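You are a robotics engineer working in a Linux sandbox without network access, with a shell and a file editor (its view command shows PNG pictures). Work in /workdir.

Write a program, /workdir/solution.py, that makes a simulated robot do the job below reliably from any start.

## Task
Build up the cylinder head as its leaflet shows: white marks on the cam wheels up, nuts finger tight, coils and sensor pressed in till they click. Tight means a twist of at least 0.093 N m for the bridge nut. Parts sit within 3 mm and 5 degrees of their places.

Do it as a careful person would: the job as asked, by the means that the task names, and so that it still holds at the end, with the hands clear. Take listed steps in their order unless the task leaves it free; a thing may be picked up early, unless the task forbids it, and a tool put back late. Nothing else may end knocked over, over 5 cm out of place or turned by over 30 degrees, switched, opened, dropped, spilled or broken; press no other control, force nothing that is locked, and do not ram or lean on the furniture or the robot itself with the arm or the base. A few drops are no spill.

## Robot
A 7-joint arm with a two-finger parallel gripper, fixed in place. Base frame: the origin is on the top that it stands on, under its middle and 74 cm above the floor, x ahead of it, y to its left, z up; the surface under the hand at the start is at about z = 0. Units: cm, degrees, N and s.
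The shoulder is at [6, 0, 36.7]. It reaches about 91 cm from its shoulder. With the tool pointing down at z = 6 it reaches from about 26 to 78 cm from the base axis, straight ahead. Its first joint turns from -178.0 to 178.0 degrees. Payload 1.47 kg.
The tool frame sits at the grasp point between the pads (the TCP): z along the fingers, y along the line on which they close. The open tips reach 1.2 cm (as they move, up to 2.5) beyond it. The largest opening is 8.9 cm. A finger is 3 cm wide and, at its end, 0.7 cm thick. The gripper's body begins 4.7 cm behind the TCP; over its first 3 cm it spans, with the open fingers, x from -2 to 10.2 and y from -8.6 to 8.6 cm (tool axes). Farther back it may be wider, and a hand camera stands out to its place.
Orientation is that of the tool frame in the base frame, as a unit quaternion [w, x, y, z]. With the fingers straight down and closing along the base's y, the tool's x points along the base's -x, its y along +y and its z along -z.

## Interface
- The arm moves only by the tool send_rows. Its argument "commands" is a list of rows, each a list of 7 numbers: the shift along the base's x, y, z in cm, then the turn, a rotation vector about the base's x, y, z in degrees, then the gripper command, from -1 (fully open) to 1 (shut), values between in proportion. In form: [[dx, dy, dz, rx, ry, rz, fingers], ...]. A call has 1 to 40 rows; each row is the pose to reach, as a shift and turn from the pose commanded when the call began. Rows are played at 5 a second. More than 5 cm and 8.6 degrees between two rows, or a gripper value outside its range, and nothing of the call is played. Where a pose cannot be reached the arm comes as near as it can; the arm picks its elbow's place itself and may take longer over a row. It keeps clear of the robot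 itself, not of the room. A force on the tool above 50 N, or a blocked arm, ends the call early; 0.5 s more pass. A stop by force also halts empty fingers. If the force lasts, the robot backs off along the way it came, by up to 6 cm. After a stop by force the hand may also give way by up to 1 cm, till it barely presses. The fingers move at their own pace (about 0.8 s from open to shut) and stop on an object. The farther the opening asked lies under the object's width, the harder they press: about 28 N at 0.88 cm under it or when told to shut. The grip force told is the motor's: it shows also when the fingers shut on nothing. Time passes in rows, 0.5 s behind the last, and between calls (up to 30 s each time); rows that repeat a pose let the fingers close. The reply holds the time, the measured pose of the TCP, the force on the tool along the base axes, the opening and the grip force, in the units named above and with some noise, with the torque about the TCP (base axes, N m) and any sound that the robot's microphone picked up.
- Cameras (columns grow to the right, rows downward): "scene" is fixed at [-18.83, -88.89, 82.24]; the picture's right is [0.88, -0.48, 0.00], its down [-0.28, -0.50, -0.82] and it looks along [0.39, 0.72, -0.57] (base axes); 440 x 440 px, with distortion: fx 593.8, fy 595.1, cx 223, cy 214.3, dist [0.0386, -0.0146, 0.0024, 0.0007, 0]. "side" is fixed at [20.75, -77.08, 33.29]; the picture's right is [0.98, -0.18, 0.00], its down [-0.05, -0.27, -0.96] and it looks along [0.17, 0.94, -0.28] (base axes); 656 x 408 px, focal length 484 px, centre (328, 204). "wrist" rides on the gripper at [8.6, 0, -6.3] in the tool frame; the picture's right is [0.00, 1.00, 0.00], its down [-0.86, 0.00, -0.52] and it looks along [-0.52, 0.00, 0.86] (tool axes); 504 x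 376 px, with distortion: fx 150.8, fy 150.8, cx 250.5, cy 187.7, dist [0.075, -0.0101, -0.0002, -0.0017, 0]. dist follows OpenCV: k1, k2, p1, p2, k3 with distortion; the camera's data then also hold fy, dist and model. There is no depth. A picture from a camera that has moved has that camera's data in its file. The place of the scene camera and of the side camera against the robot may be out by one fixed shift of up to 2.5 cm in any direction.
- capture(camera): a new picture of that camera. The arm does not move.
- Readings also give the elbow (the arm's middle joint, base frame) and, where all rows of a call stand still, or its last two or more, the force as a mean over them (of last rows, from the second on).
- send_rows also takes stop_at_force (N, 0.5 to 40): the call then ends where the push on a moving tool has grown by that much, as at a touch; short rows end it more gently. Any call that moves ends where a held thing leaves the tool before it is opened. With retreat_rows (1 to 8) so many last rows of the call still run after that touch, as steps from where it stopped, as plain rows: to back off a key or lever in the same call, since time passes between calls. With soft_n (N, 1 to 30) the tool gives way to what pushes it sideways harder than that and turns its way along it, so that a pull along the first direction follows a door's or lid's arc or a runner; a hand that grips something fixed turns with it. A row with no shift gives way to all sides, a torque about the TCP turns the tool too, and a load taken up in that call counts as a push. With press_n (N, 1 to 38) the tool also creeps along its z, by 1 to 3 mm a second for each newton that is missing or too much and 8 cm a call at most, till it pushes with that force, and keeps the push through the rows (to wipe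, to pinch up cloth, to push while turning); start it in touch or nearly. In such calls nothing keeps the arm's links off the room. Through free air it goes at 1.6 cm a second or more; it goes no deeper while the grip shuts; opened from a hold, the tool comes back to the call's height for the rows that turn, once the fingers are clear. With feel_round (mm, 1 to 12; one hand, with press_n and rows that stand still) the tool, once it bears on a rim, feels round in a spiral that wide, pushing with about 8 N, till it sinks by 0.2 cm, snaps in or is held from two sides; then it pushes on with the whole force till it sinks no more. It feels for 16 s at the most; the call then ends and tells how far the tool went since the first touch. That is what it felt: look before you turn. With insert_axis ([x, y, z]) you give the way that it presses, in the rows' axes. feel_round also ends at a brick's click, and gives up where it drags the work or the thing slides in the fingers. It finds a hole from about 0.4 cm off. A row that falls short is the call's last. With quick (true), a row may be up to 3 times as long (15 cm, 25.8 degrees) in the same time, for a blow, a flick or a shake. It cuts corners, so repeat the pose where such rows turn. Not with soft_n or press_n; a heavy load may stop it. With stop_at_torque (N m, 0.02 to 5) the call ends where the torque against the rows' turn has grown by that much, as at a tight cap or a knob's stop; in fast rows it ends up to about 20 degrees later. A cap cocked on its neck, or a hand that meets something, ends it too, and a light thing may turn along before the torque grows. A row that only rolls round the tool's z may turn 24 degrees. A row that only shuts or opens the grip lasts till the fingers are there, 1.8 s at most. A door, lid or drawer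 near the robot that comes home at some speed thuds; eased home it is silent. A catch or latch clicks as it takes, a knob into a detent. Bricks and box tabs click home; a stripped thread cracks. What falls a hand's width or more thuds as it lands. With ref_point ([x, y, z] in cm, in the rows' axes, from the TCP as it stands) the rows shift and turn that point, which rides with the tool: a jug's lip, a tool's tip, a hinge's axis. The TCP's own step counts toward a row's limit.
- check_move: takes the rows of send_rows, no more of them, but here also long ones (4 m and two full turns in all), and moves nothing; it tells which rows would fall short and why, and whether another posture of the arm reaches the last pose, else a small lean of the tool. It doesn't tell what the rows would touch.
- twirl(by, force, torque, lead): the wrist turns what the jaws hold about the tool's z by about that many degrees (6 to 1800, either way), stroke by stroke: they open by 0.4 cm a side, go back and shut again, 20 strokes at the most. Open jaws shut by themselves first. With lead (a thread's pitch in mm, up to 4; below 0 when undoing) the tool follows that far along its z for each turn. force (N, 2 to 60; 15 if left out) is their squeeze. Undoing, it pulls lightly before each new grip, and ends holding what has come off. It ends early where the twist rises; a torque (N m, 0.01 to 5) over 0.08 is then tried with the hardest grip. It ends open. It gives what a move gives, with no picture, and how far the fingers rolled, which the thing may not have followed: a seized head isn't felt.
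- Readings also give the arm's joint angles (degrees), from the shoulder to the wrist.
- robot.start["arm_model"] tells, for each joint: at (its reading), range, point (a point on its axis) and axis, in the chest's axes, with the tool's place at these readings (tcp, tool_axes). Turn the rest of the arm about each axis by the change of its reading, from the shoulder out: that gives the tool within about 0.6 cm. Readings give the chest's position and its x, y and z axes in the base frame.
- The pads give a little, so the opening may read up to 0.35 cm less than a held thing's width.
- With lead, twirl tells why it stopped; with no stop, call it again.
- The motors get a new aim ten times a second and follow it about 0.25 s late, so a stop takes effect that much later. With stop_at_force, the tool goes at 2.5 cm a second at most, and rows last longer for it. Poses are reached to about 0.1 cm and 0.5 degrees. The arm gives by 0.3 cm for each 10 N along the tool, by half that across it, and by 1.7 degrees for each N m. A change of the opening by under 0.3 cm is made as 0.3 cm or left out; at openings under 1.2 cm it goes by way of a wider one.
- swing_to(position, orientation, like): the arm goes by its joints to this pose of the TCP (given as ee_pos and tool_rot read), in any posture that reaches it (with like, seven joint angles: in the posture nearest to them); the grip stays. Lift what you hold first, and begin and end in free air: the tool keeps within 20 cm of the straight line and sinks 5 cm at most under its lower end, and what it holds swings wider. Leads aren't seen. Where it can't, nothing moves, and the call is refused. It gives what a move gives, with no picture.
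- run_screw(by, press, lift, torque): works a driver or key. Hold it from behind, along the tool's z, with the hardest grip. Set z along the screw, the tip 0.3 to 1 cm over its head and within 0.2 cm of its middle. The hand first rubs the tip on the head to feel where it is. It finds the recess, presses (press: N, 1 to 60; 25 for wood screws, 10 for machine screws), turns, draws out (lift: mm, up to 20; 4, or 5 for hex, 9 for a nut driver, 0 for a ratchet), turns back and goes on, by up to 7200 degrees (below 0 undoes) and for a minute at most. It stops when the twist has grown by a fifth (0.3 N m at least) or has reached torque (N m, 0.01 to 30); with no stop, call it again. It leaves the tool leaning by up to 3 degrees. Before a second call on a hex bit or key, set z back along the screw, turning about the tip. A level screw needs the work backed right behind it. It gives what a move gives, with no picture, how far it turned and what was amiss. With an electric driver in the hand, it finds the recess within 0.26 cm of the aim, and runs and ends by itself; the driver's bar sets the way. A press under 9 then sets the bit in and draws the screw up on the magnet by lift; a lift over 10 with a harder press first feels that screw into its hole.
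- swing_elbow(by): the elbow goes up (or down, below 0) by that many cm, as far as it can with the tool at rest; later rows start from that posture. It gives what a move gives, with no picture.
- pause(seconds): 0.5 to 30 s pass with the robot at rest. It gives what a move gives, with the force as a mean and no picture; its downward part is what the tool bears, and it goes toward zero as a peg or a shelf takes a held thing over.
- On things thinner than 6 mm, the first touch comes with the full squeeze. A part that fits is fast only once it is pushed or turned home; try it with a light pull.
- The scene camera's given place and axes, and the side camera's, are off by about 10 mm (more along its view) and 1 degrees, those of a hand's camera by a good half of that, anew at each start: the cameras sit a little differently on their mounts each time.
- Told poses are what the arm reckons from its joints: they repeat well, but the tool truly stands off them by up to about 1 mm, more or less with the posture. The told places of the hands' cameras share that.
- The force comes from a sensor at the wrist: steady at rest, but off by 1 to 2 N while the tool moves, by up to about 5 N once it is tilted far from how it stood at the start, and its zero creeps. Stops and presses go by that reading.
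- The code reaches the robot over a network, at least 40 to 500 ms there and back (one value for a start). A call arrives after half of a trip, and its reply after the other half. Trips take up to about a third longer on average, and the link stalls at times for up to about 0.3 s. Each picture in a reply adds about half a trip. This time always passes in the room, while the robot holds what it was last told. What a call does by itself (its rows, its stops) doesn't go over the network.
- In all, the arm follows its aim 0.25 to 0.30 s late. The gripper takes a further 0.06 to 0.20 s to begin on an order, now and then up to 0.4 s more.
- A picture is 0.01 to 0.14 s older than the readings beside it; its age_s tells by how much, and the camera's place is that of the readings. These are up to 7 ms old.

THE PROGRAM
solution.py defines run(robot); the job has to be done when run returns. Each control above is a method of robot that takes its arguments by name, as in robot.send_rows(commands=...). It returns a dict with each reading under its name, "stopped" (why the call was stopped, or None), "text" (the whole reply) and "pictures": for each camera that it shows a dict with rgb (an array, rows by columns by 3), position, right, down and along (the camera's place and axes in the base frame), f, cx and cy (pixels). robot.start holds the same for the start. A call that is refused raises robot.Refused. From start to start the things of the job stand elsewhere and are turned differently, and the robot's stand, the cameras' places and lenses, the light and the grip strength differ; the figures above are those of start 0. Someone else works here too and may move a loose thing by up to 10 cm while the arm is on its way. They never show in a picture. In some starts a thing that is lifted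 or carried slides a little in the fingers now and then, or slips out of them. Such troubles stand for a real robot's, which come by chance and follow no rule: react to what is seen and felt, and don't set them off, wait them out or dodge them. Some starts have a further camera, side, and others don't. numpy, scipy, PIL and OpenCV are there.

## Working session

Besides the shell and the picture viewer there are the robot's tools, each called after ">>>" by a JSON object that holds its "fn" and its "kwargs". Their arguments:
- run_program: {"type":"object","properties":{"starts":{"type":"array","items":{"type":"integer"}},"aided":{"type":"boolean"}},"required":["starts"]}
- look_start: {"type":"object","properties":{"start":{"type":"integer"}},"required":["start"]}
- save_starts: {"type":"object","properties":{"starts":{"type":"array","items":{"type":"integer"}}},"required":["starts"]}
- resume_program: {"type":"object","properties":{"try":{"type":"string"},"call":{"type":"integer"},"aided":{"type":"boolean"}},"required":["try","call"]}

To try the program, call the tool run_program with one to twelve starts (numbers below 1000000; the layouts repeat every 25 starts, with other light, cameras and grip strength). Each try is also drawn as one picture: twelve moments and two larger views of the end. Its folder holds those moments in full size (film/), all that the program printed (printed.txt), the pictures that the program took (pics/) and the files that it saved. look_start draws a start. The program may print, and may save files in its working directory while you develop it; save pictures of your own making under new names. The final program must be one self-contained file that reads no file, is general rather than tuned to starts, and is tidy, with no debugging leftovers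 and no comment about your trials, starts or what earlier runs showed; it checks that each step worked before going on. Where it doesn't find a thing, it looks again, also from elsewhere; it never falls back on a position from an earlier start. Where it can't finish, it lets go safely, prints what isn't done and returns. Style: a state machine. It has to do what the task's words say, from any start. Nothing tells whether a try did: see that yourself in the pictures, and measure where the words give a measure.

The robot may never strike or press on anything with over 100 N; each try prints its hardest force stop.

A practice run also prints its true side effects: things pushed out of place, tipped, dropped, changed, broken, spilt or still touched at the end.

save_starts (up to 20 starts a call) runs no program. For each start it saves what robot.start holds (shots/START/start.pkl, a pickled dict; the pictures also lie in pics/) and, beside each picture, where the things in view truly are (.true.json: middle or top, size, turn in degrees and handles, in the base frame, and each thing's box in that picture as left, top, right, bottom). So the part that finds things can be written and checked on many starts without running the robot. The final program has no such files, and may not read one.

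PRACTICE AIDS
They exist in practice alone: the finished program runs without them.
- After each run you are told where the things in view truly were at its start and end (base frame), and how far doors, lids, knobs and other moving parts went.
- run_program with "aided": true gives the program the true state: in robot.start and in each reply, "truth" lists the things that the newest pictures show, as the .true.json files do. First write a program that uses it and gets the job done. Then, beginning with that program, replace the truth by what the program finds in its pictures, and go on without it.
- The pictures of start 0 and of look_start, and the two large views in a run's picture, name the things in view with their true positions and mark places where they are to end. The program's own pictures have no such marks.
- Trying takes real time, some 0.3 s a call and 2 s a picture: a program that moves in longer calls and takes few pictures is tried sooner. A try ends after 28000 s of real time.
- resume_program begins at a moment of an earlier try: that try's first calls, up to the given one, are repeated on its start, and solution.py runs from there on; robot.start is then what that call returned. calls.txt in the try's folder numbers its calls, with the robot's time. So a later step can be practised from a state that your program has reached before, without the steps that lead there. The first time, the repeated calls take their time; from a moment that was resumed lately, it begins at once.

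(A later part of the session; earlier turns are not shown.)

```bash
cd /workdir; sed -n 215,513p runs/048_start305/log.txt | cut -c1-220
```

```text
  confirm 0.66 0.69 [29.8 60.9 2.27] [0.03 -0.02 0.00] 
  shut 2.00 2.04 [0.02 -0.02 -0.02] [-0.50 -0.70 0.10]
  hand ref 711 0.54 2.00 
CARRY #714 t1110 cpu57 m212
  hand now 716 0.55 2.00 
INSERT #719 t1117 cpu57 m212
  hand now 721 0.60 2.00 
  hand now 725 0.61 2.00 
  head 0.62 [-0.00 0.05 -0.00] 
  lowered True 0.15 [-2.60 0.30 -4.70] 2.00
CHECK #735 t1142 cpu57 m212
  head 0.69 [0.02 0.06 0.01] 
  check 1 0.67 [0.08 -0.03 0.11] 2.01 
READ_MARKS #737 t1144 cpu57 m212
  mark in 1.33 0.80 
CHOOSE #746 t1160 cpu57 m212
  plan 9 exhaust camshaft [42.9 68.0 4.11]  2.89 w 3.70 lean 38 38
PICK #746 t1160 cpu58 m212
  confirm 0.63 0.89 [42.8 67.9 4.11] [-0.04 -0.11 0.00] 
  confirm 0.62 0.90 [42.9 67.9 4.11] [0.06 -0.02 -0.00] 
  shut 3.85 3.70 [-0.02 -0.00 -0.02] [-2.00 -1.60 0.70]
  hand ref 765 0.54 3.85 
CARRY #768 t1194 cpu58 m212
  hand now 770 0.59 3.85 
INSERT #776 t1206 cpu59 m212
  hand now 778 0.21 3.85 
! insert: the hand was stopped on its way down: stopped in row 7: the force on the tool changed by as much as was asked; the commanded pose now lies on the row's line, as far along as the tool got
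RECOVER #779 t1210 cpu59 m212
CARRY #781 t1213 cpu59 m212
  hand now 783 0.17 3.80 
    stopped swing_to 784 the held thing left the tool; the commanded pose is now the measured one [21.9 44.6 20.4] 0.00
! carry: the arm was stopped: the held thing left the tool; the commanded pose is now the measured one
RECOVER #784 t1216 cpu59 m212
CHOOSE #787 t1219 cpu59 m212
SEARCH #787 t1219 cpu59 m212
  gone camshaft rack [38.5 65.8 2.00]
  scene 5 tap:0.86 coi:0.80 cam:1.00(-1) inl:1.00 exh:1.00(-1) coi:0.77 sen:0.71 bri:0.78 tap:1.00 nut:0.75
CHOOSE #805 t1245 cpu59 m212
SEARCH #805 t1245 cpu59 m212
  scene 13 tap:0.86 coi:0.80 cam:0.73 inl:1.00 exh:0.72 coi:0.77 sen:0.71 bri:0.78 tap:1.00 nut:0.75
CHOOSE #832 t1283 cpu63 m212
EXAMINE #832 t1283 cpu63 m212
  first 42.43 0.20 [-0.03 0.02 0.00]
  examined exhaust camshaft 5 tilt 41.28 score 0.81 [36.4 55.3 2.27] 
CHOOSE #873 t1356 cpu71 m212
  plan 9 exhaust camshaft [36.4 55.3 2.27] STAGE t5 h0.5 5.33 w 2.04 lean 12 30
PICK #873 t1356 cpu71 m212
  confirm 0.70 0.77 [36.5 55.4 2.27] [0.05 0.06 -0.00] 
  confirm 0.63 0.80 [36.4 55.3 2.27] [-0.05 -0.01 -0.00] 
  shut 2.00 2.04 [-0.02 0.01 -0.02] [-0.10 -1.10 0.10]
  hand ref 893 0.55 2.00 
CARRY #896 t1398 cpu71 m212
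  hand now 898 0.55 2.00 
SET_DOWN #901 t1405 cpu72 m212
  hand now 905 0.20 SLID [-0.10 0.05 -0.22] [5.92 -3.86 -3.45] 2.00 
  down [-0.02 -0.01 0.01] None
CHOOSE #915 t1426 cpu72 m212
SEARCH #915 t1426 cpu72 m212
  scene 5 tap:0.86 coi:0.80 cam:0.73 inl:1.00 exh:0.72 coi:0.77 sen:0.71 bri:0.78 tap:1.00 nut:0.75
CHOOSE #931 t1447 cpu73 m212
EXAMINE #931 t1447 cpu73 m212
  first 175.44 0.62 [0.00 0.04 0.00]
  examined exhaust camshaft 5 tilt 9.54 score 0.86 [6.63 43.7 2.27] 
CHOOSE #972 t1519 cpu79 m212
  plan 9 exhaust camshaft [6.63 43.7 2.27]  1.21 w 3.70 lean 10 0
PICK #972 t1519 cpu79 m212
  confirm 0.72 0.85 [6.61 43.7 2.27] [-0.02 -0.01 -0.00] 
  confirm 0.61 0.78 [6.67 43.6 2.27] [0.05 -0.03 0.00] 
  shut 3.80 3.70 [-0.05 0.02 0.06] [-0.10 -1.10 0.10]
  hand ref 991 0.48 3.80 
CARRY #994 t1555 cpu79 m212
  hand now 996 0.50 3.80 
INSERT #999 t1561 cpu80 m212
  hand now 1001 0.49 3.80 
  hand now 1005 0.49 3.80 
  head 0.51 [-0.02 -0.02 -0.00] 
  lowered True 0.14 [-0.10 -0.70 -6.10] 3.80
CHECK #1015 t1586 cpu80 m212
  head 0.71 [-0.03 -0.01 -0.02] 
  check 1 0.64 [0.01 0.02 0.09] 4.43 
READ_MARKS #1017 t1588 cpu80 m212
  mark in 4.96 0.80 
  mark ex 4.82 0.88 
TURN_CAM #1026 t1603 cpu80 m212
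  holding 6.24 [-0.40 -1.00 0.40] 0.00
  mark in 5.54 0.72 
READ_MARKS #1045 t1628 cpu80 m212
  mark in -0.14 0.81 
  mark ex 4.94 0.87 
TURN_CAM #1054 t1641 cpu80 m212
  holding 6.29 [-3.00 -0.40 0.60] 0.00
  mark ex 5.11 0.78 
READ_MARKS #1073 t1666 cpu80 m212
  mark in 0.01 0.85 
  mark ex 0.88 0.86 
CHOOSE #1082 t1678 cpu81 m212
  plan 10 bridge [17.01 53.4 1.07]  0.76 w 2.00 lean 0 0
PICK #1082 t1678 cpu81 m212
  confirm 0.87 0.98 [17.07 53.4 1.08] [0.05 -0.05 0.00] 
  confirm 0.82 0.99 [17.07 53.4 1.08] [0.00 0.03 0.00] 
  shut 2.00 2.00 [-0.01 -0.04 0.02] [-0.40 -0.80 0.40]
  hand ref 1101 0.68 2.00 
CARRY #1104 t1710 cpu81 m212
  hand now 1106 0.72 2.00 
    ['heard: thud'] swing_to 1107
    stopped swing_to 1107 the held thing left the tool; the commanded pose is now the measured one [-9.95 43.0 19.74] 0.00
! carry: the arm was stopped: the held thing left the tool; the commanded pose is now the measured one
RECOVER #1107 t1714 cpu81 m212
    ['heard: thud'] pause 1108
CHOOSE #1110 t1717 cpu81 m212
SEARCH #1110 t1717 cpu81 m212
  scene 5 tap:0.86 coi:0.80 cam:0.73 inl:1.00 exh:1.00 coi:0.77 sen:0.71 bri:0.78(-1) tap:1.00 nut:0.75
CHOOSE #1127 t1741 cpu81 m212
SEARCH #1127 t1741 cpu81 m212
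  scene 13 tap:0.86 coi:0.80 cam:0.73 inl:1.00 exh:1.00 coi:0.77 sen:0.71 bri:0.78(-1) tap:1.00 nut:0.75
CHOOSE #1152 t1775 cpu82 m212
SEARCH #1152 t1775 cpu82 m212
  scene 27 tap:0.86 coi:0.80 cam:0.73 inl:1.00 exh:1.00 coi:0.77 sen:0.71 bri:0.39 tap:1.00 nut:0.75
CHOOSE #1200 t1845 cpu87 m212
EXAMINE #1200 t1845 cpu87 m212
  first 169.38 0.54 [-0.10 0.32 0.18]
  examined bridge 4 tilt 4.96 score 0.58 [48.1 13.96 3.81] 
CHOOSE #1233 t1907 cpu91 m212
  plan 10 bridge [13.92 73.1 1.07]  2.96 w 2.00 lean 15 15
PICK #1233 t1907 cpu91 m212
  confirm 0.84 0.98 [13.94 73.1 1.07] [0.03 -0.05 0.00] 
  confirm 0.82 0.99 [13.91 73.1 1.07] [-0.03 -0.01 0.00] 
  shut 2.00 2.00 [-0.04 0.08 -0.01] [-0.10 -0.50 0.40]
  hand ref 1253 0.77 2.00 
CARRY #1256 t1944 cpu91 m212
  hand now 1258 0.71 2.00 
INSERT #1261 t1951 cpu92 m212
  hand now 1263 0.76 2.00 
  hand now 1267 0.80 2.00 
  head 0.66 [0.05 -0.10 -0.01] 
  lowered True 0.08 [-0.90 -1.90 0.20] 2.00
CHECK #1277 t1977 cpu92 m212
  head 0.73 [0.04 -0.10 -0.02] 
  check 1 0.81 [0.03 -0.01 0.05] 0.00 
READ_MARKS #1279 t1979 cpu92 m212
  mark in -0.12 0.88 
  mark ex 2.07 0.85 
TURN_CAM #1288 t1992 cpu92 m212
  holding 6.29 [-0.60 -0.80 0.60] 0.00
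  mark ex 1.71 0.84 
READ_MARKS #1307 t2016 cpu92 m212
  mark in 0.03 0.86 
  mark ex 0.83 0.85 
CHOOSE #1316 t2029 cpu92 m212
  plan 11 bridge [48.1 13.96 3.81] STAGE t0 h0.0 3.94 w 2.00 lean 17 15
PICK #1316 t2029 cpu93 m212
  confirm 0.38 0.69 [48.1 13.94 3.81] [-0.01 -0.02 -0.00] 
  confirm 0.29 0.68 [48.2 14.20 3.79] [0.09 0.26 -0.02] 
  shut 0.00 2.00 [-0.02 -0.06 0.01] [0.00 -1.30 0.30]
! pick: the bridge was not gripped as planned
RECOVER #1335 t2058 cpu93 m212
CHOOSE #1339 t2063 cpu93 m212
SEARCH #1339 t2063 cpu93 m212
  scene 5 tap:0.86 coi:0.80 cam:0.73 inl:1.00 exh:1.00 coi:0.77 sen:0.71 bri:1.00(-1) tap:1.00 nut:0.75
CHOOSE #1360 t2096 cpu94 m212
SEARCH #1360 t2096 cpu94 m212
  scene 13 tap:0.86 coi:0.80 cam:0.73 inl:1.00 exh:1.00 coi:0.77 sen:0.71 bri:1.00(-1) tap:1.00 nut:0.75
CHOOSE #1387 t2139 cpu96 m212
SEARCH #1387 t2139 cpu96 m212
  scene 27 tap:0.86 coi:0.80 cam:0.73 inl:1.00 exh:1.00 coi:0.77 sen:0.71 bri:0.41 tap:1.00 nut:0.75
CHOOSE #1430 t2202 cpu102 m212
EXAMINE #1430 t2202 cpu102 m212
  first 180.00 0.19 [-0.42 -1.58 -1.50]
  examined bridge 28 tilt 180.00 score 0.19 [11.30 0.83 1.07] 
! examine: no bridge is where one seemed to be
RECOVER #1439 t2227 cpu112 m212
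CHOOSE #1441 t2235 cpu112 m212
EXAMINE #1441 t2235 cpu112 m212
  first 6.69 0.67 [-0.63 -1.45 -1.19]
  examined bridge 4 tilt 169.55 score 0.51 [48.2 11.74 3.53] 
! examine: no bridge is where one seemed to be
RECOVER #1474 t2294 cpu117 m212
CHOOSE #1476 t2297 cpu117 m212
SEARCH #1476 t2297 cpu117 m212
  scene 8 tap:0.86 coi:0.80 cam:0.73 inl:1.00 exh:1.00 coi:0.77 sen:0.71 bri:1.00(-1) tap:1.00 nut:0.75
CHOOSE #1505 t2342 cpu119 m212
SEARCH #1505 t2342 cpu119 m212
  scene 22 tap:0.86 coi:0.80 cam:0.73 inl:1.00 exh:1.00 coi:0.77 sen:0.71 bri:0.40 tap:1.00 nut:0.75
CHOOSE #1549 t2405 cpu126 m212
EXAMINE #1549 t2405 cpu126 m212
  first 0.00 0.15 [-0.28 0.26 -1.50]
  examined bridge 2 tilt 0.00 score 0.06 [12.20 -0.17 1.08] 
! examine: no bridge is where one seemed to be
RECOVER #1566 t2449 cpu136 m212
CHOOSE #1568 t2456 cpu136 m212
SEARCH #1568 t2456 cpu136 m212
  scene 8 tap:0.86 coi:0.80 cam:0.73 inl:1.00 exh:1.00 coi:0.77 sen:0.71 bri:0.35 tap:1.00 nut:0.75
CHOOSE #1595 t2498 cpu138 m212
EXAMINE #1595 t2498 cpu138 m212
  first 177.82 0.74 [-0.17 -0.41 -3.67]
  examined bridge 3 tilt 177.48 score 0.40 [51.8 9.63 1.19] 
! examine: no bridge is where one seemed to be
RECOVER #1620 t2542 cpu140 m212
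CHOOSE #1622 t2544 cpu140 m212
SEARCH #1622 t2544 cpu140 m212
  scene 14 tap:0.86 coi:0.80 cam:0.73 inl:1.00 exh:1.00 coi:0.77 sen:0.71 bri:0.46 tap:1.00 nut:0.75
CHOOSE #1670 t2615 cpu146 m212
EXAMINE #1670 t2615 cpu146 m212
  first 87.97 0.31 [0.63 0.10 -0.12]
  examined bridge 3 tilt 176.12 score 0.12 [56.8 10.27 0.84] 
! examine: no bridge is where one seemed to be
RECOVER #1699 t2671 cpu152 m212
CHOOSE #1701 t2677 cpu152 m212
EXAMINE #1701 t2677 cpu152 m212
  first 176.17 0.54 [0.40 0.86 -3.71]
  examined bridge 15 tilt 4.83 score 0.45 [47.8 13.55 1.13] 
! examine: no bridge is where one seemed to be
RECOVER #1709 t2688 cpu157 m212
CHOOSE #1711 t2694 cpu157 m212
SEARCH #1711 t2694 cpu157 m212
  scene 14 tap:0.86 coi:0.80 cam:0.73 inl:1.00 exh:1.00 coi:0.77 sen:0.71 bri:1.00(-1) tap:1.00 nut:0.75
CHOOSE #1758 t2758 cpu164 m212
SEARCH #1758 t2758 cpu164 m212
  scene 28 tap:0.86 coi:0.80 cam:0.73 inl:1.00 exh:1.00 coi:0.77 sen:0.71 bri:0.41 tap:1.00 nut:0.75
CHOOSE #1802 t2826 cpu169 m212
EXAMINE #1802 t2826 cpu169 m212
  first 90.00 0.20 [-0.44 0.23 -1.59]
  examined bridge 29 tilt 90.00 score 0.21 [11.35 2.65 0.98] 
! examine: no bridge is where one seemed to be
RECOVER #1811 t2849 cpu180 m212
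CHOOSE #1813 t2858 cpu180 m212
EXAMINE #1813 t2858 cpu180 m212
  first 172.48 0.61 [0.20 0.31 -1.57]
  examined bridge 4 tilt 175.01 score 0.54 [48.2 13.44 3.73] 
CHOOSE #1846 t2915 cpu184 m212
  plan 11 bridge [48.2 13.44 3.73] STAGE t180 h0.0 2.46 w 2.00 lean 5 0
PICK #1846 t2915 cpu189 m212
  confirm 0.48 0.37 [48.2 14.03 3.73] [0.06 0.59 0.00] 
  confirm 0.43 0.41 [48.3 14.05 3.73] [0.08 0.02 -0.00] 
  shut 0.00 2.00 [0.02 -0.00 0.03] [-0.80 -0.30 0.40]
! pick: the bridge was not gripped as planned
RECOVER #1864 t2948 cpu189 m212
CHOOSE #1868 t2952 cpu189 m212
SEARCH #1868 t2952 cpu189 m212
  scene 5 tap:0.86 coi:0.80 cam:0.73 inl:1.00 exh:1.00 coi:0.77 sen:0.71 bri:0.35 tap:1.00 nut:0.75
CHOOSE #1890 t2983 cpu190 m212
EXAMINE #1890 t2983 cpu190 m212
  first 178.61 0.56 [0.36 0.94 -1.62]
  examined bridge 4 tilt 173.96 score 0.49 [48.2 12.44 3.64] 
CHOOSE #1924 t3041 cpu192 m212
  plan 11 bridge [48.2 12.44 3.64] STAGE t180 h0.0 2.72 w 2.00 lean 6 0
PICK #1924 t3041 cpu198 m212
  confirm 0.43 0.35 [48.3 12.63 3.64] [0.13 0.19 0.00] 
  confirm 0.28 0.34 [48.3 12.64 3.64] [0.04 0.00 -0.00] 
  shut 0.00 2.00 [0.05 -0.01 -0.01] [-0.60 -0.30 0.70]
! pick: the bridge was not gripped as planned
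RECOVER #1942 t3075 cpu199 m212
CHOOSE #1946 t3080 cpu199 m212
SEARCH #1946 t3080 cpu199 m212
  scene 5 tap:0.86 coi:0.80 cam:0.73 inl:1.00 exh:1.00 coi:0.77 sen:0.71 bri:0.33 tap:1.00 nut:0.75
CHOOSE #1966 t3112 cpu200 m212
EXAMINE #1966 t3112 cpu200 m212
  first 174.18 0.52 [0.97 0.17 -3.55]
  examined bridge 6 tilt 9.88 score 0.37 [47.3 13.18 3.07] 
! examine: no bridge is where one seemed to be
RECOVER #1975 t3127 cpu204 m212
CHOOSE #1977 t3132 cpu204 m212
SEARCH #1977 t3132 cpu204 m212
  scene 5 tap:0.86 coi:0.80 cam:0.73 inl:1.00 exh:1.00 coi:0.77 sen:0.71 bri:1.00(-1) tap:1.00 nut:0.75
CHOOSE #1996 t3161 cpu205 m212
SEARCH #1996 t3161 cpu205 m212
  scene 13 tap:0.86 coi:0.80 cam:0.73 inl:1.00 exh:1.00 coi:0.77 sen:0.71 bri:0.39 tap:1.00 nut:0.75
CHOOSE #2022 t3196 cpu208 m212
EXAMINE #2022 t3196 cpu208 m212
  first 171.81 0.62 [-0.72 -0.81 -2.06]
  examined bridge 4 tilt 6.13 score 0.52 [48.2 12.50 3.55] 
CHOOSE #2056 t3258 cpu211 m212
  plan push bridge [48.2 12.50 3.55] [48.1 15.77 4.51] [-2.77 -1.15 -0.60] 50 7.57 top
PUSH #2056 t3258 cpu223 m231
  confirm 0.52 0.52 [47.5 12.83 3.48] [-0.63 0.33 -0.07] 
! push: the bridge lies differently
RECOVER #2062 t3279 cpu223 m231
CHOOSE #2064 t3280 cpu223 m231
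  plan push bridge [47.5 12.83 3.48] [47.5 13.49 4.54] [-2.12 2.12 -0.60] 20 7.38 top
PUSH #2064 t3280 cpu232 m231
  confirm 0.39 0.59 [47.3 12.93 3.48] [-0.21 0.09 -0.01] 
  confirm 0.38 0.60 [47.3 13.38 3.48] [-0.07 0.45 0.00] 
  pushed [-0.01 0.03 -1.33] [-0.50 -0.60 0.90] None
! push: the bridge was pushed out, to be gripped
RECOVER #2078 t3317 cpu233 m231
CHOOSE #2084 t3325 cpu233 m231
SEARCH #2084 t3325 cpu233 m231
  scene 5 tap:0.86 coi:0.80 cam:0.73 inl:1.00 exh:1.00 coi:0.77 sen:0.71 bri:1.00(-1) tap:1.00 nut:0.75
CHOOSE #2104 t3357 cpu234 m231
SEARCH #2104 t3357 cpu234 m231
  scene 13 tap:0.86 coi:0.80 cam:0.73 inl:1.00 exh:1.00 coi:0.77 sen:0.71 bri:1.00(-1) tap:1.00 nut:0.75
CHOOSE #2132 t3401 cpu237 m231
SEARCH #2132 t3401 cpu237 m231
  scene 27 tap:0.86 coi:0.80 cam:0.73 inl:1.00 exh:1.00 coi:0.77 sen:0.71 bri:1.00(-1) tap:1.00 nut:0.75
CHOOSE #2176 t3464 cpu243 m231
SEARCH #2176 t3464 cpu243 m231
  scene 28 tap:0.86 coi:0.80 cam:0.73 inl:1.00 exh:1.00 coi:0.77 sen:0.71 bri:0.42 tap:1.00 nut:0.75
FINISH #2221 t3531 cpu250 m231
! Not done: not fitted: bridge, nut, nut, nut, nut, coil, coil, sensor
```

```bash
cd /workdir; cat src/80_job.py
```

```text
# ---------------------------------------------------------------------------------------------------------
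# The job
# ---------------------------------------------------------------------------------------------------------

MARK_AIM, MARK_LIMIT = 1.5, 4.5
SETBACKS_PER_SEAT, PRESSES = 20, 2
MISFITS_TO_REGRIP, MISFITS_TO_DISTRUST = 3, 5  # after so many, a part is gripped anew, or its pose in the fingers is doubted
SEARCH_ROUNDS = ((18, 5), (32, 8), (200, 14))
OBLIQUE = unit(ring(1.0, 1.0, 4))
POKES = apply(turn(Z, -90.0), np.r_[ring(0.15, 0, 6), ring(0.28, 0, 9)])  # where a tappet that meets the bore's rim is tried next


class State(Enum):
    SURVEY = auto()      # find the head and everything else, and measure the camera's mounting
    CHOOSE = auto()      # decide on the next step
    SEARCH = auto()      # look for things that are not where they were
    EXAMINE = auto()     # see which way up a part lies that was found again
    PUSH = auto()        # push a part out to where it can be gripped
    PICK = auto()        # grip a part and lift it
    CARRY = auto()       # take it over its seat or over a free spot
    SET_DOWN = auto()    # put it on the bench to grip it anew
    INSERT = auto()      # lower it into its seat
    START_NUT = auto()   # turn a nut till its thread has taken
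    TIGHTEN = auto()     # run it down and tighten it
    PRESS = auto()       # press a part home
    CHECK = auto()       # see that the part sits as it should
    READ_MARKS = auto()  # see that the white marks are up; work on the head can roll the camshafts
    TURN_CAM = auto()    # turn a camshaft by its wheel
    RECOVER = auto()     # get clear after a setback
    FINISH = auto()      # clear the hand and report
    DONE = auto()


@dataclass
class Quest:
    """A search for a kind of thing round a spot. Its area widens with each round, and it keeps its views.

    A part that was lost `over_seat` may have dropped into it. `misses` are finds that a close look did not bear out.
    """
    kind: Kind
    spot: np.ndarray
    rounds: int = 0
    over_seat: bool = False
    misses: int = 0
    area: Area = None
    views: list = field(default_factory=list)


class Job:
    def __init__(self, robot):
        self.arm, self.scene = Arm(robot), None
        self.seat = self.plan = self.way = self.grip = self.quest = self.fault = None
        self.angles = {}
        self.setbacks = self.misfits = self.presses = self.turns = 0
        self.unchecked = self.regripping = False

    def run(self, state=State.SURVEY):
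        """Whatever goes wrong in a state, the arm gets clear, and the job goes on from there or ends safely."""
        while state is not State.DONE:
            log_state(self, state)
            try:
                state = getattr(self, state.name.lower())()
            except Exception as setback:
                print(f"{state.name.lower()}: {setback}")
                log_trouble(setback)
                self.setbacks += 1
                state = State.RECOVER if self.setbacks <= SETBACKS_PER_SEAT else State.FINISH

    def fail(self, fault):
        self.fault = fault
        return State.FINISH

    # ----- getting about -----

    def arrive(self, lane, tool, load=NO_LOAD):
        """Swings to the top of a lane; tells whether the arm can go down it to the tool pose."""
        obstacles = self.scene.swing_obstacles(7.5 if len(load) else 11.0)
        return self.arm.swing(lane.joints, obstacles, load) and self.arm.reaches([*lane.stops[::-1], tool])

    def arrive_at_one(self, visits):
        """Swings over the first of the visits that the arm can make, and returns that one, or None."""
        return next((visit for visit in itertools.islice(visits, 4) if self.arrive(visit.lane, visit.tool)), None)

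    # ----- looking round -----

    def look_from(self, stops, obstacles):
        return [self.arm.look() for joints in tour(self.arm.joints, stops) if self.arm.swing(joints, obstacles)]

    def look_over(self, area, known, most):
        """New views of an area of the bench, chosen to add most to the known ones."""
        blockers, points = STAND + self.scene.solids(*self.scene.loose), area.spots(3.5) + 1.5 * Z
        points = points[(clearance(points[:, None], 0.0, blockers) > 0) & (length(points - SHOULDER * X) < 88)]
        azimuth, radius = product(np.arange(-135.0, 136, 15), [30.0, 42, 54, 64])
        places = apply(turn(Z, azimuth) @ shift(radius, 0, 22), 0 * X) + SHOULDER * X
        places = places[length(places[:, None, :2] - points[:, :2]).min(1, initial=np.inf) < 16]
        obstacles = self.scene.swing_obstacles(15.0)
        choices = viewpoints(places, np.arange(0, 360, 60), obstacles)
        return self.look_from(covering_postures(choices, points, blockers, known, most), obstacles)

    def look_at_head(self):
        obstacles, stops = self.scene.swing_obstacles(14.5), []
        for yaw, side, height in zip(np.arange(0.0, 360, 45), [6, 6, -6, -6] * 2, [18.5, 24] * 4):
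            places = apply(shift(*self.scene.head.pose[:3, 3]) @ turn(Z, yaw), lattice([-5, -9, -1], [side, 0, -side], height))
            stops += list(viewpoints(places, [yaw], obstacles)[:1])
        return self.look_from(stops, obstacles)

    def close_views(self, thing, focus, directions, nearest):
        """Takes, one by one, close views of a point of a thing from those of the directions that can be had."""
        arm = self.arm
        arm.set_fingers(FULL_GAP)
        for direction in directions:
            visit = self.arrive_at_one(close_viewpoints(self.scene, thing, focus, direction, nearest))
            if visit:
                arm.descend(*visit.lane.stops[-2::-1], visit.tool)
                view = arm.look()
                arm.retreat()
                yield view

    def survey(self):
        arm, unknown = self.arm, [layer(28.0)]
        arm.go(moved(arm.pose, max(35 - arm.pose[2, 3], 0) * Z))
        azimuths = np.arange(-105.0, 106, 30) + 10 * (self.setbacks % 3)
        tools = moved(turn(Z, azimuths) @ shift(43, 0, 34) @ turn(Z, -90.0 + 60 * self.setbacks) @ POINTING_DOWN, SHOULDER * X)
        joints, costs = best_postures(tools, unknown)
        views = self.look_from(sorted(joints[np.isfinite(costs)], key=lambda q: q[0] + q[2]), unknown)
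        arm.camera.balance(views)
        evidence = Evidence(views, list(STAND))
        area = bench_area(evidence)
        leaflets = find(LEAFLET, evidence, area)
        evidence.cover([solid for leaflet in leaflets for solid in leaflet.solids])
        heads = find(HEAD, evidence, area)
        if not heads or not leaflets:
            raise Setback("the head or its leaflet was not found")
        scene = self.scene = Scene(heads[0], leaflets[0], area)
        views += self.look_at_head()
        blockers = STAND + scene.leaflet.solids
        scene.head = (find(HEAD, Evidence(views, list(blockers)), Area([scene.head.middle], 12)) or heads)[0]
        share = calibrate(scene.head, views, blockers)
        log("head", share, scene.head.pose[:2, 3], heading(scene.head.pose[:3, 0]), arm.camera.correction[:3, 3], turn_between(np.eye(4), arm.camera.correction))
        if share < 0.45:
            self.scene = None
            raise Setback("the head could not be measured")
        fit_resting(scene.leaflet, views, STAND + scene.head.solids)
        scene.area = bench_area(Evidence(views, STAND + scene.solids()))
        views += self.look_over(scene.area, views, 10)
        scene.find_missing(views, scene.area)
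        log_scene(self, views)
        return State.CHOOSE

    def search(self):
        scene, quest, spots = self.scene, self.quest, self.scene.area.spots(2.0)
        radius, count = SEARCH_ROUNDS[min(quest.rounds, len(SEARCH_ROUNDS) - 1)]
        near = spots[length((spots - quest.spot)[:, :2]) < radius]
        quest.area = Area(near, 1.0) if len(near) > 30 else scene.area
        if quest.rounds >= len(SEARCH_ROUNDS):
            self.setbacks += 4
            scene.reconsider(quest.views, quest.kind)
        self.arm.set_fingers(FULL_GAP)
        views = self.look_over(quest.area, quest.views, count)
        quest.rounds, quest.views = quest.rounds + 1, quest.views[-count:] + views
        for thing in dict.fromkeys(scene.gone(views) + scene.shifted(views, quest.area)):
            log("  gone", thing.kind.name, thing.middle)
            scene.lose(thing)
        self.note_finds(quest.kind)
        log_scene(self, quest.views)
        return State.CHOOSE if self.setbacks <= SETBACKS_PER_SEAT else State.FINISH

    def note_finds(self, sought):
        """Takes up what the quest's views show of the missing things; parts still need a close look."""
        found = self.scene.find_missing(self.quest.views, self.quest.area, sought)
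        self.scene.unsure += [thing for thing in found if thing.kind in SECTIONS]

    def examine(self):
        """Looks at the part from above, and then along and across the way that it seems to lie."""
        scene, quest = self.scene, self.quest
        thing, far = scene.unsure.pop(), quest.views
        kind, solids, nearest, upset = thing.kind, scene.solids(thing), 8.0 + thing.kind.size, thing.kind in scene.upset
        views = list(self.close_views(thing, thing.middle, [Z], nearest))
        anchor = Area([apply(thing.pose, kind.marks[0].points[0])], 2.0)
        seen = find(kind, Evidence(views + far, STAND + solids), anchor, 1, scene.perches(kind)) or [thing]
        seen = as_it_lies(seen[0], views or far, solids, upset)
        log("  first", angle_between(seen.pose[:3, 2], Z), seen.score, seen.middle - thing.middle)
        views += self.close_views(thing, seen.middle, OBLIQUE @ level_frame(seen)[:3, :3].T, nearest)
        views += far * (len(views) < 2)
        seen = as_it_lies(seen, views, solids, upset)
        log_examined(self, thing, seen, views)
        scene.loose.remove(thing)
        colours = Evidence(views, STAND + solids).bears_out(seen)
        if seen.score * max(colours, 0.33) > 0.2 and has_room(seen, STAND + solids):
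            scene.loose.append(replace(seen, examined=True))
            return State.CHOOSE
        scene.mistaken.append(thing)
        quest.misses += 1
        if quest.misses % 2:
            self.note_finds(kind)
        if not scene.unsure:
            quest.views, quest.rounds = [], min(quest.misses // 2, len(SEARCH_ROUNDS) - 1)
        raise Setback(f"no {kind.name} is where one seemed to be")

    def look_for(self, thing, reason):
        """Has a loose thing looked for anew."""
        self.scene.lose(thing)
        self.quest = Quest(thing.kind, thing.middle)
        raise Setback(f"the {thing.kind.name} {reason}")

    def confirm(self, thing, views):
        """Measures a part that is about to be touched. Unless it was just examined, it has to be in sight and match well."""
        solids = STAND + self.scene.solids(thing)
        log_before = thing.middle
        edges = fit_resting(thing, views, solids, settled=True)
        if edges is None and thing.examined:
            return
        edges, colours = edges or 0.0, Evidence(views, solids).bears_out(thing)
        log("  confirm", edges, colours, thing.middle, thing.middle - log_before, log_truth(self, thing))
        if edges < 0.22 or not thing.examined and (colours < 0.4 or edges < (0.5 if thing.kind in (TAPPET, NUT) else 0.3)):
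            self.look_for(thing, "is not where it was")

    def locate_head(self, views):
        """The head's pose as the views show it round the seat, or as it was if they do not tell."""
        scene, head = self.scene, self.scene.assembly()
        held = placed(self.seat.kind.solids, views[-1].tool @ inverse(self.grip.tool)) if self.grip else []
        blockers = STAND + scene.solids(scene.head, *scene.fitted.values()) + held
        edges = fit_edges(head, views, [0.25, 0.25, 0.2, 0, 0, 0.3], shift(*(head.pose @ self.seat.pose)[:3, 3]), blockers)
        log("  head", edges, (head.pose @ self.seat.pose - scene.head.pose @ self.seat.pose)[:3, 3], log_truth(self, scene.head))
        return head.pose if (edges or 0.0) > 0.3 else scene.head.pose

    # ----- deciding -----

    def choose(self):
        scene, quest = self.scene, self.quest
        self.seat = next((seat for seat in SEATS if seat not in scene.fitted), None)
        if self.seat is None:
            return State.FINISH
        if scene.unsure:
            return State.EXAMINE
        if quest and quest.over_seat and scene.missing(quest.kind) and max(quest.rounds, quest.misses) >= len(SEARCH_ROUNDS):
            self.quest = None
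            self.count_as_fitted()
            return State.CHECK
        if quest and (not quest.rounds or scene.missing(quest.kind) and quest.rounds < len(SEARCH_ROUNDS)):
            return State.SEARCH
        if not scene.parts(self.seat.kind):
            if not quest or quest.kind is not self.seat.kind:
                self.quest = Quest(self.seat.kind, scene.head.middle, len(SEARCH_ROUNDS) - 1)
            return State.SEARCH
        clearing = self.seat.kind is INLET_CAM and self.setbacks < SETBACKS_PER_SEAT / 2 and clearing_step(scene)
        self.quest, self.plan = None, clearing or plan_for(scene, self.seat, self.regripping)
        if self.plan is None:
            self.setbacks += 4
            self.look_for(scene.parts(self.seat.kind)[0], "cannot be taken to its seat")
        log_plan(self)
        return State.PICK if isinstance(self.plan, Transfer) else State.PUSH

    # ----- taking parts -----

    def approach(self, thing, lane, tool):
        """Goes down the lane to just short of a part, and returns the tool pose that suits where it is seen to be."""
        held_as, views = inverse(thing.pose) @ tool, [self.arm.look()]
        self.confirm(thing, views)
        for other in self.scene.gone(views) if not self.setbacks else ():
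            if length(other.middle - thing.middle) < 16 + other.kind.size:
                self.quest = Quest(other.kind, other.middle)
                raise Setback(f"the {other.kind.name} seems to have been moved")
        tool, planned = thing.pose @ held_as, tool
        if length(tool[:3, 3] - planned[:3, 3]) > 1.0 or length(turn_between(tool, planned)) > 10:
            raise Setback(f"the {thing.kind.name} lies differently")
        self.arm.descend(*lane.stops[-2::-1], moved(tool, 3.0 * unit(lane.stops[0][:3, 3] - planned[:3, 3])))
        views.append(self.arm.look())
        self.confirm(thing, views)
        return thing.pose @ held_as

    def push(self):
        arm, push, visit = self.arm, self.plan, self.plan.visit
        self.scene.pushes.append(push)
        arm.set_fingers(0.0)
        if not self.arrive(visit.lane, visit.tool):
            raise Setback(f"the {push.thing.kind.name} is out of reach")
        tool = self.approach(push.thing, visit.lane, visit.tool)
        arm.trail.append(arm.pose)
        if arm.get_to(tool):
            tool = arm.pose
            arm.trail.append(tool)
            if not push.by_top:
< truncated lines 286-340 >
..._TO_DISTRUST)
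        return view

    def has_slid(self):
        """Whether the held part sits too differently from what was planned."""
        error = inverse(self.plan.grip.tool) @ self.grip.tool
        return length(error[:3, 3]) > 0.45 or length(turn_between(np.eye(4), error)) > 5

    def carry(self):
        arm, plan, thing = self.arm, self.plan, self.plan.thing
        self.look_at_grip()
        if self.has_slid():
            plan.grip = replace(self.grip, fits=can_fit(thing.kind, self.grip.tool))
        for _ in range(6):
            if not plan.end.way(plan.grip) or not plan.stage and (not plan.grip.fits or self.misfits >= MISFITS_TO_REGRIP):
                thing.pose = arm.pose @ inverse(self.grip.tool)
                detour = staged_transfer(self.scene, thing, None, [plan.grip], None)
                if detour is None:
                    break
                plan.end, plan.stage = detour.end, detour.stage
            self.way = plan.end.way(plan.grip)
            if self.arrive(self.way.loaded, self.way.tool, load_of(thing.kind, self.grip)):
                return State.SET_DOWN if plan.stage else State.INSERT
            plan.end.reject(plan.grip)
        raise Setback(f"no place was found for the {thing.kind.name}")

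    # ----- putting parts down and in -----

    def let_go(self):
        """Opens the fingers, and keeps the empty hand's lane as the way back."""
        arm, self.grip = self.arm, None
        off = (arm.pose[:3, 3] - self.way.tool[:3, 3]) * [1, 1, 0]
        arm.trail = [moved(stop, off) for stop in self.way.empty.stops[::-1]]
        arm.set_fingers(self.way.opening)

    def count_as_fitted(self):
        self.scene.fitted[self.seat] = Thing(self.seat.kind, self.scene.head.pose @ self.seat.pose)
        self.unchecked, self.presses, self.turns = True, 0, 0

    def leave_in_seat(self):
        self.count_as_fitted()
        self.let_go()
        self.arm.retreat()

    def lower_by_feel(self, *stops):
        """Lowers the hand through the stops and on down, till it or what it holds touches."""
        self.arm.trail.append(self.arm.pose)
        self.arm.feel(*stops, moved(stops[-1], -stops[-1][2, 3] * Z), force=3, step=0.15)

    def lower_to_stage(self):
        arm, way, stage = self.arm, self.way, self.plan.stage
        arm.descend(*[moved(stop, 1.0 * Z) for stop in way.loaded.stops[-2::-1]])
        self.look_at_grip()
        goal = way.part @ self.grip.tool
        goal = moved(goal, max((0.1 if stage.height else -0.3) - hand_room(goal, way.opening, [BENCH]), 0) * Z)
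        arm.align(moved(goal, 1.2 * Z))
        if arm.feel(moved(goal, (0.0 if stage.height else -0.6) * Z), force=3, step=0.12) and arm.pose[2, 3] > goal[2, 3] + 0.9:
            raise Setback("the spot for setting the part down is taken")
        log("  down", arm.pose[:3, 3] - goal[:3, 3], arm.stopped)

    def set_down(self):
        arm, way, stage, kind = self.arm, self.way, self.plan.stage, self.plan.thing.kind
        thing, distrusted = Thing(kind, moved(way.part, -stage.height * Z), stage.rest), self.misfits >= MISFITS_TO_DISTRUST
        try:
            if distrusted:
                self.lower_by_feel(*way.loaded.stops[::-1])
            else:
                self.lower_to_stage()
        except Setback:
            self.scene.lost.append(thing)
            self.plan.end.ways[self.plan.grip], self.misfits = None, self.misfits + 2
            raise
        self.scene.loose.append(thing)
        if distrusted or stage is not stages_of(kind)[0]:
            self.scene.lose(thing)
            self.scene.upset.add(kind)
            self.quest = Quest(kind, thing.middle)
        self.setbacks, self.regripping = self.setbacks + 1, True
        if stage.on_edge:
            self.grip = None
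            arm.set_fingers(arm.gap + SNUG)
            arm.go(moved(arm.pose, 0.1 * Z - 2.0 * unit(arm.pose[:3, 2] * [1, 1, 0])), step=0.15)
        self.let_go()
        arm.retreat()
        return State.CHOOSE

    def insert(self):
        arm, way, seat = self.arm, self.way, self.seat
        views = [self.look_at_grip()]
        if not self.has_slid():
            arm.descend(*way.loaded.stops[-2::-1])
            views.append(self.look_at_grip())
        self.misfits += 1
        if self.has_slid() or self.misfits > MISFITS_TO_DISTRUST:
            raise Setback(f"the {seat.kind.name} slid in the fingers")
        goal = self.locate_head(views) @ inverse(self.scene.head.pose) @ way.part @ self.grip.tool
        arm.align(moved(goal, (seat.entry - seat.release + 0.5) * Z))

        idle, (force, step) = arm.force[2], (4, 0.07) if seat.kind is NUT else (9, 0.1)

        def height():
            return arm.pose[2, 3] - goal[2, 3]

        def lower():
            depth = height() + (0.0 if seat.kind is TAPPET else 0.9)
            return arm.feel(moved(arm.pose, -depth * Z), force=force, step=step) or arm.force[2] > idle + 2.5

        touched = lower()
        log("  lowered", touched, height(), arm.force, arm.gap)
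        for offset in POKES if seat.kind is TAPPET else ():
            if height() > 0.4 and self.holds():
                arm.go(moved(arm.pose, 0.3 * Z))
                arm.align(moved(goal, offset + height() * Z))
                lower()
                log("  poked", offset, height(), arm.force)
        if height() > 0.4 and self.holds() and seat.kind not in (TAPPET, NUT):
            arm.stand(6, press_n=5, insert_axis=[0, 0, -1], feel_round=5)
            log("  felt round", height(), arm.pose[:2, 3] - goal[:2, 3], arm.force, arm.stopped)
            touched = height() < 0.4 or lower()
            log("  lowered", touched, height(), arm.force, arm.gap)
        arm.trail.append(moved(arm.pose, 2.0 * Z))
        if height() > 0.45 or not self.holds() or not touched and seat.kind is not TAPPET:
            raise Setback(f"the {seat.kind.name} did not go in")
        if seat.kind is NUT:
            return State.START_NUT
        self.leave_in_seat()
        return State.PRESS if seat.clicks and not arm.clicked else State.CHECK

    def nut_axis(self):
        return apply(self.arm.pose @ inverse(self.grip.tool), 0 * X)

    def start_nut(self):
        """Turns the nut back a little and then on, under a light push, till a light pull no longer lifts it."""
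        arm, touching = self.arm, self.arm.pose
        low, high = turning_room(touching, arm.joints, self.nut_axis(), NUT_OPENING, self.scene.obstacles())
        for offset in np.r_[[0 * X], ring(0.2, 0, 4)]:
            start = moved(touching, offset)
            if offset.any():
                arm.align(moved(start, 0.5 * Z))
                arm.feel(moved(start, -0.5 * Z), force=3, step=0.12)
            for angle in (max(min(-25, high - 60), low), 60.0):
                arm.sweep(circled(arm.pose, self.nut_axis(), np.linspace(0, angle, 9)), press_n=3, insert_axis=[0, 0, -1])
            arm.go(moved(arm.pose, 0.1 * Z))
            log_before = arm.pose[2, 3]
            taken = arm.feel(moved(arm.pose, 0.5 * Z), force=3, step=0.08)
            log("  thread", taken, log_before - touching[2, 3], arm.pose[2, 3] - touching[2, 3], arm.force, arm.gap)
            if not self.holds():
                break
            if taken:
                arm.go(moved(arm.pose, -0.1 * Z))
                return State.TIGHTEN
        raise Setback("the nut's thread did not take")

    def tighten(self):
        strokes, self.fault = Strokes(self.arm, self.nut_axis(), self.scene.obstacles()), "a nut is not tight"
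        log("  room", strokes.low, strokes.high, self.arm.joints)
        try:
            if strokes.tighten():
                self.fault = None
            self.arm.set_fingers(NUT_OPENING)
            strokes.go(0.0)
        finally:
            self.leave_in_seat()
        return State.CHECK

    @contextmanager
    def holding(self, thing, play):
        """Grips a fitted part for a while; before and after, the fingers stand open by `play` more than its width."""
        arm, opening = self.arm, SEATED_SECTIONS[thing.kind].width + play
        arm.set_fingers(opening)
        visit = self.arrive_at_one(holds_in_seat(self.scene, thing, opening))
        if not visit:
            raise Setback(f"the {thing.kind.name} is out of reach")
        arm.descend(*visit.lane.stops[-2::-1], visit.tool)
        arm.align(visit.tool)
        try:
            arm.set_fingers(0.0)
            log("  holding", arm.gap, arm.force, angle_between(visit.tool[:3, 2], -Z))
            yield
        finally:
            arm.set_fingers(opening)
        arm.retreat()

    def press(self):
        """A part that snaps in is pushed by the pads, which cushion the snap; by the tips only if the pads slide on it."""
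        arm, seat, thing = self.arm, self.seat, self.scene.fitted[self.seat]
        self.presses += 1
        if seat.clicks and self.presses <= PRESSES:
            with self.holding(thing, WIDE):
                arm.press(47)
            return State.CHECK
        top = thing.middle + (thing.kind.middle[2] + seat.release + 0.4) * Z
        arm.set_fingers(0.0)
        touch = self.arrive_at_one(touches(self.scene, thing, top[None], -0.6 * Z, tool_turns(() if seat.clicks else LEANS)))
        if not touch:
            raise Setback(f"the {thing.kind.name} is out of reach")
        arm.descend(*touch.lane.stops[-2::-1], moved(touch.tool, 1.5 * Z))
        if arm.feel(moved(touch.tool, -1.5 * Z), force=3, step=0.1):
            log("  top", arm.pose[2, 3] - touch.tool[2, 3], arm.force)
            arm.press(47 if seat.clicks else 10)
        arm.retreat()
        return State.CHECK

    # ----- checking -----

    def seen_in_seat(self, views):
        """The newly fitted part as the views show it, scored by its edges, and how far it stands above its seat."""
        thing, frame = self.scene.fitted[self.seat], self.locate_head(views) @ self.seat.pose
        seen, roll = Thing(thing.kind, frame, Rest(frame, (0.2, 1, 1), STUDS[0, 2])), 10 * (thing.kind in CAMS)
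        seen.score = fit_edges(seen, views, [0.08 + roll / 50, 0.08, 0.7, roll, 0, 0], frame, STAND + self.scene.solids(thing)) or 0.0
        log("  check", len(views), seen.score, (inverse(frame) @ seen.pose)[:3, 3], turn_between(np.eye(4), inverse(frame) @ seen.pose)[0], log_truth(self, thing))
        return seen, seen.pose[2, 3] - frame[2, 3]

    def check(self):
        scene, seat, thing = self.scene, self.seat, self.scene.fitted[self.seat]
        seen, height = self.seen_in_seat([self.arm.look()])
        if seen.score < 0.6 or abs(height) > 0.3 or self.fault:
            top = thing.middle + 0.8 * thing.kind.middle[2] * Z
            views = self.close_views(thing, top, OBLIQUE @ scene.head.pose[:3, :3].T, 8.0 + min(thing.kind.size, 6))
            views = list(itertools.islice(views, 2))
            seen, height = self.seen_in_seat(views) if views else (seen, height)
            log_views(self, "check", views)
        if seen.score < 0.3:
            del scene.fitted[seat]
            scene.upset.add(thing.kind)
            self.unchecked, self.fault, self.quest = False, None, Quest(thing.kind, thing.middle)
            raise Setback(f"the {thing.kind.name} is not in its seat")
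        if self.fault:
            return State.FINISH
        home = self.arm.clicked and height < 0.9 if seat.clicks else height < 0.3
        if not home and self.presses < PRESSES * (1 + seat.clicks) and thing.kind not in (NUT, *CAMS):
            return State.PRESS
        if not home and (seat.clicks or height > 0.55):
            return self.fail(f"a {thing.kind.name} is not home")
        return State.READ_MARKS

    def read_marks(self):
        scene, self.angles = self.scene, {}
        cams = [thing for thing in scene.fitted.values() if thing.kind in CAMS]
        if cams:
            focus = np.mean([apply(cam.pose, [-12.2, 0, 1.0]) for cam in cams], 0)
            directions = unit(lattice([-1, -0.5], [0, -0.5, 0.5], 1.2)) @ scene.head.pose[:3, :3].T
            for view in self.close_views(cams[0], focus, directions, 13.0):
                angles = {cam: mark_angle(cam, view, STAND + scene.solids(cam)) for cam in cams}
                self.angles = {cam: angle for cam, angle in angles.items() if angle is not None} | self.angles
                if len(self.angles) == len(cams):
                    break
        worst = max(map(abs, self.angles.values()), default=0.0)
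        if worst > MARK_AIM and self.turns < (20 if worst > MARK_LIMIT else 4):
            return State.TURN_CAM
        if worst > MARK_LIMIT:
            return self.fail("a white mark is not up")
        self.setbacks, self.regripping, self.unchecked = 0, False, False
        return State.CHOOSE

    def turn_cam(self):
        arm, cam = self.arm, max(self.angles, key=lambda cam: abs(self.angles[cam]))
        self.turns += 1
        with self.holding(cam, NARROW):
            angle = mark_angle(cam, arm.look(), STAND + self.scene.solids(cam))
            angle = np.clip(self.angles[cam] if angle is None else angle, -12, 12)
            arm.go(cam.pose @ turn(X, -angle) @ inverse(cam.pose) @ arm.pose)
            arm.rest()
        return State.READ_MARKS

    # ----- getting clear -----

    def recover(self):
        arm, scene = self.arm, self.scene
        if self.grip:
            arm.rest(1.0)
            if not self.holds():
                kind, spot = self.plan.thing.kind, arm.pose[:3, 3]
                near = length(spot[:2] - (scene.head.pose @ self.seat.pose)[:2, 3]) < 3 + kind.size
                scene.upset.add(kind)
                self.grip, self.quest = None, Quest(kind, spot, over_seat=near and kind is self.seat.kind and kind is not NUT)
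        arm.retreat()
        if scene is None:
            return State.SURVEY
        if self.grip:
            return State.CARRY
        higher = moved(arm.pose, max(HOVER_HEIGHT + 3 - arm.pose[2, 3], 0) * Z)
        if hand_room(along([arm.pose, higher], 1.2), arm.gap, scene.obstacles()).min() > 0 and arm.reaches([higher]):
            arm.go(higher)
        return State.CHECK if self.unchecked else State.CHOOSE

    def finish(self):
        arm = self.arm
        with suppress(Exception):
            arm.retreat()
            if self.grip:
                self.misfits = np.inf
                self.carry()
                self.set_down()
        with suppress(Exception):
            if self.grip:
                self.lower_by_feel(arm.pose)
                arm.set_fingers(self.grip.width + WIDE)
            arm.retreat()
            arm.go(moved(arm.pose, max(30 - arm.pose[2, 3], 0) * Z))
        left = [seat.kind.name for seat in SEATS if not self.scene or seat not in self.scene.fitted]
        undone = [self.fault] * bool(self.fault) + ["not fitted: " + ", ".join(left)] * bool(left)
        print("Not done: " + "; ".join(undone) if undone else "The cylinder head is built up.")
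        return State.DONE


def run(robot):
    Job(robot).run()
```

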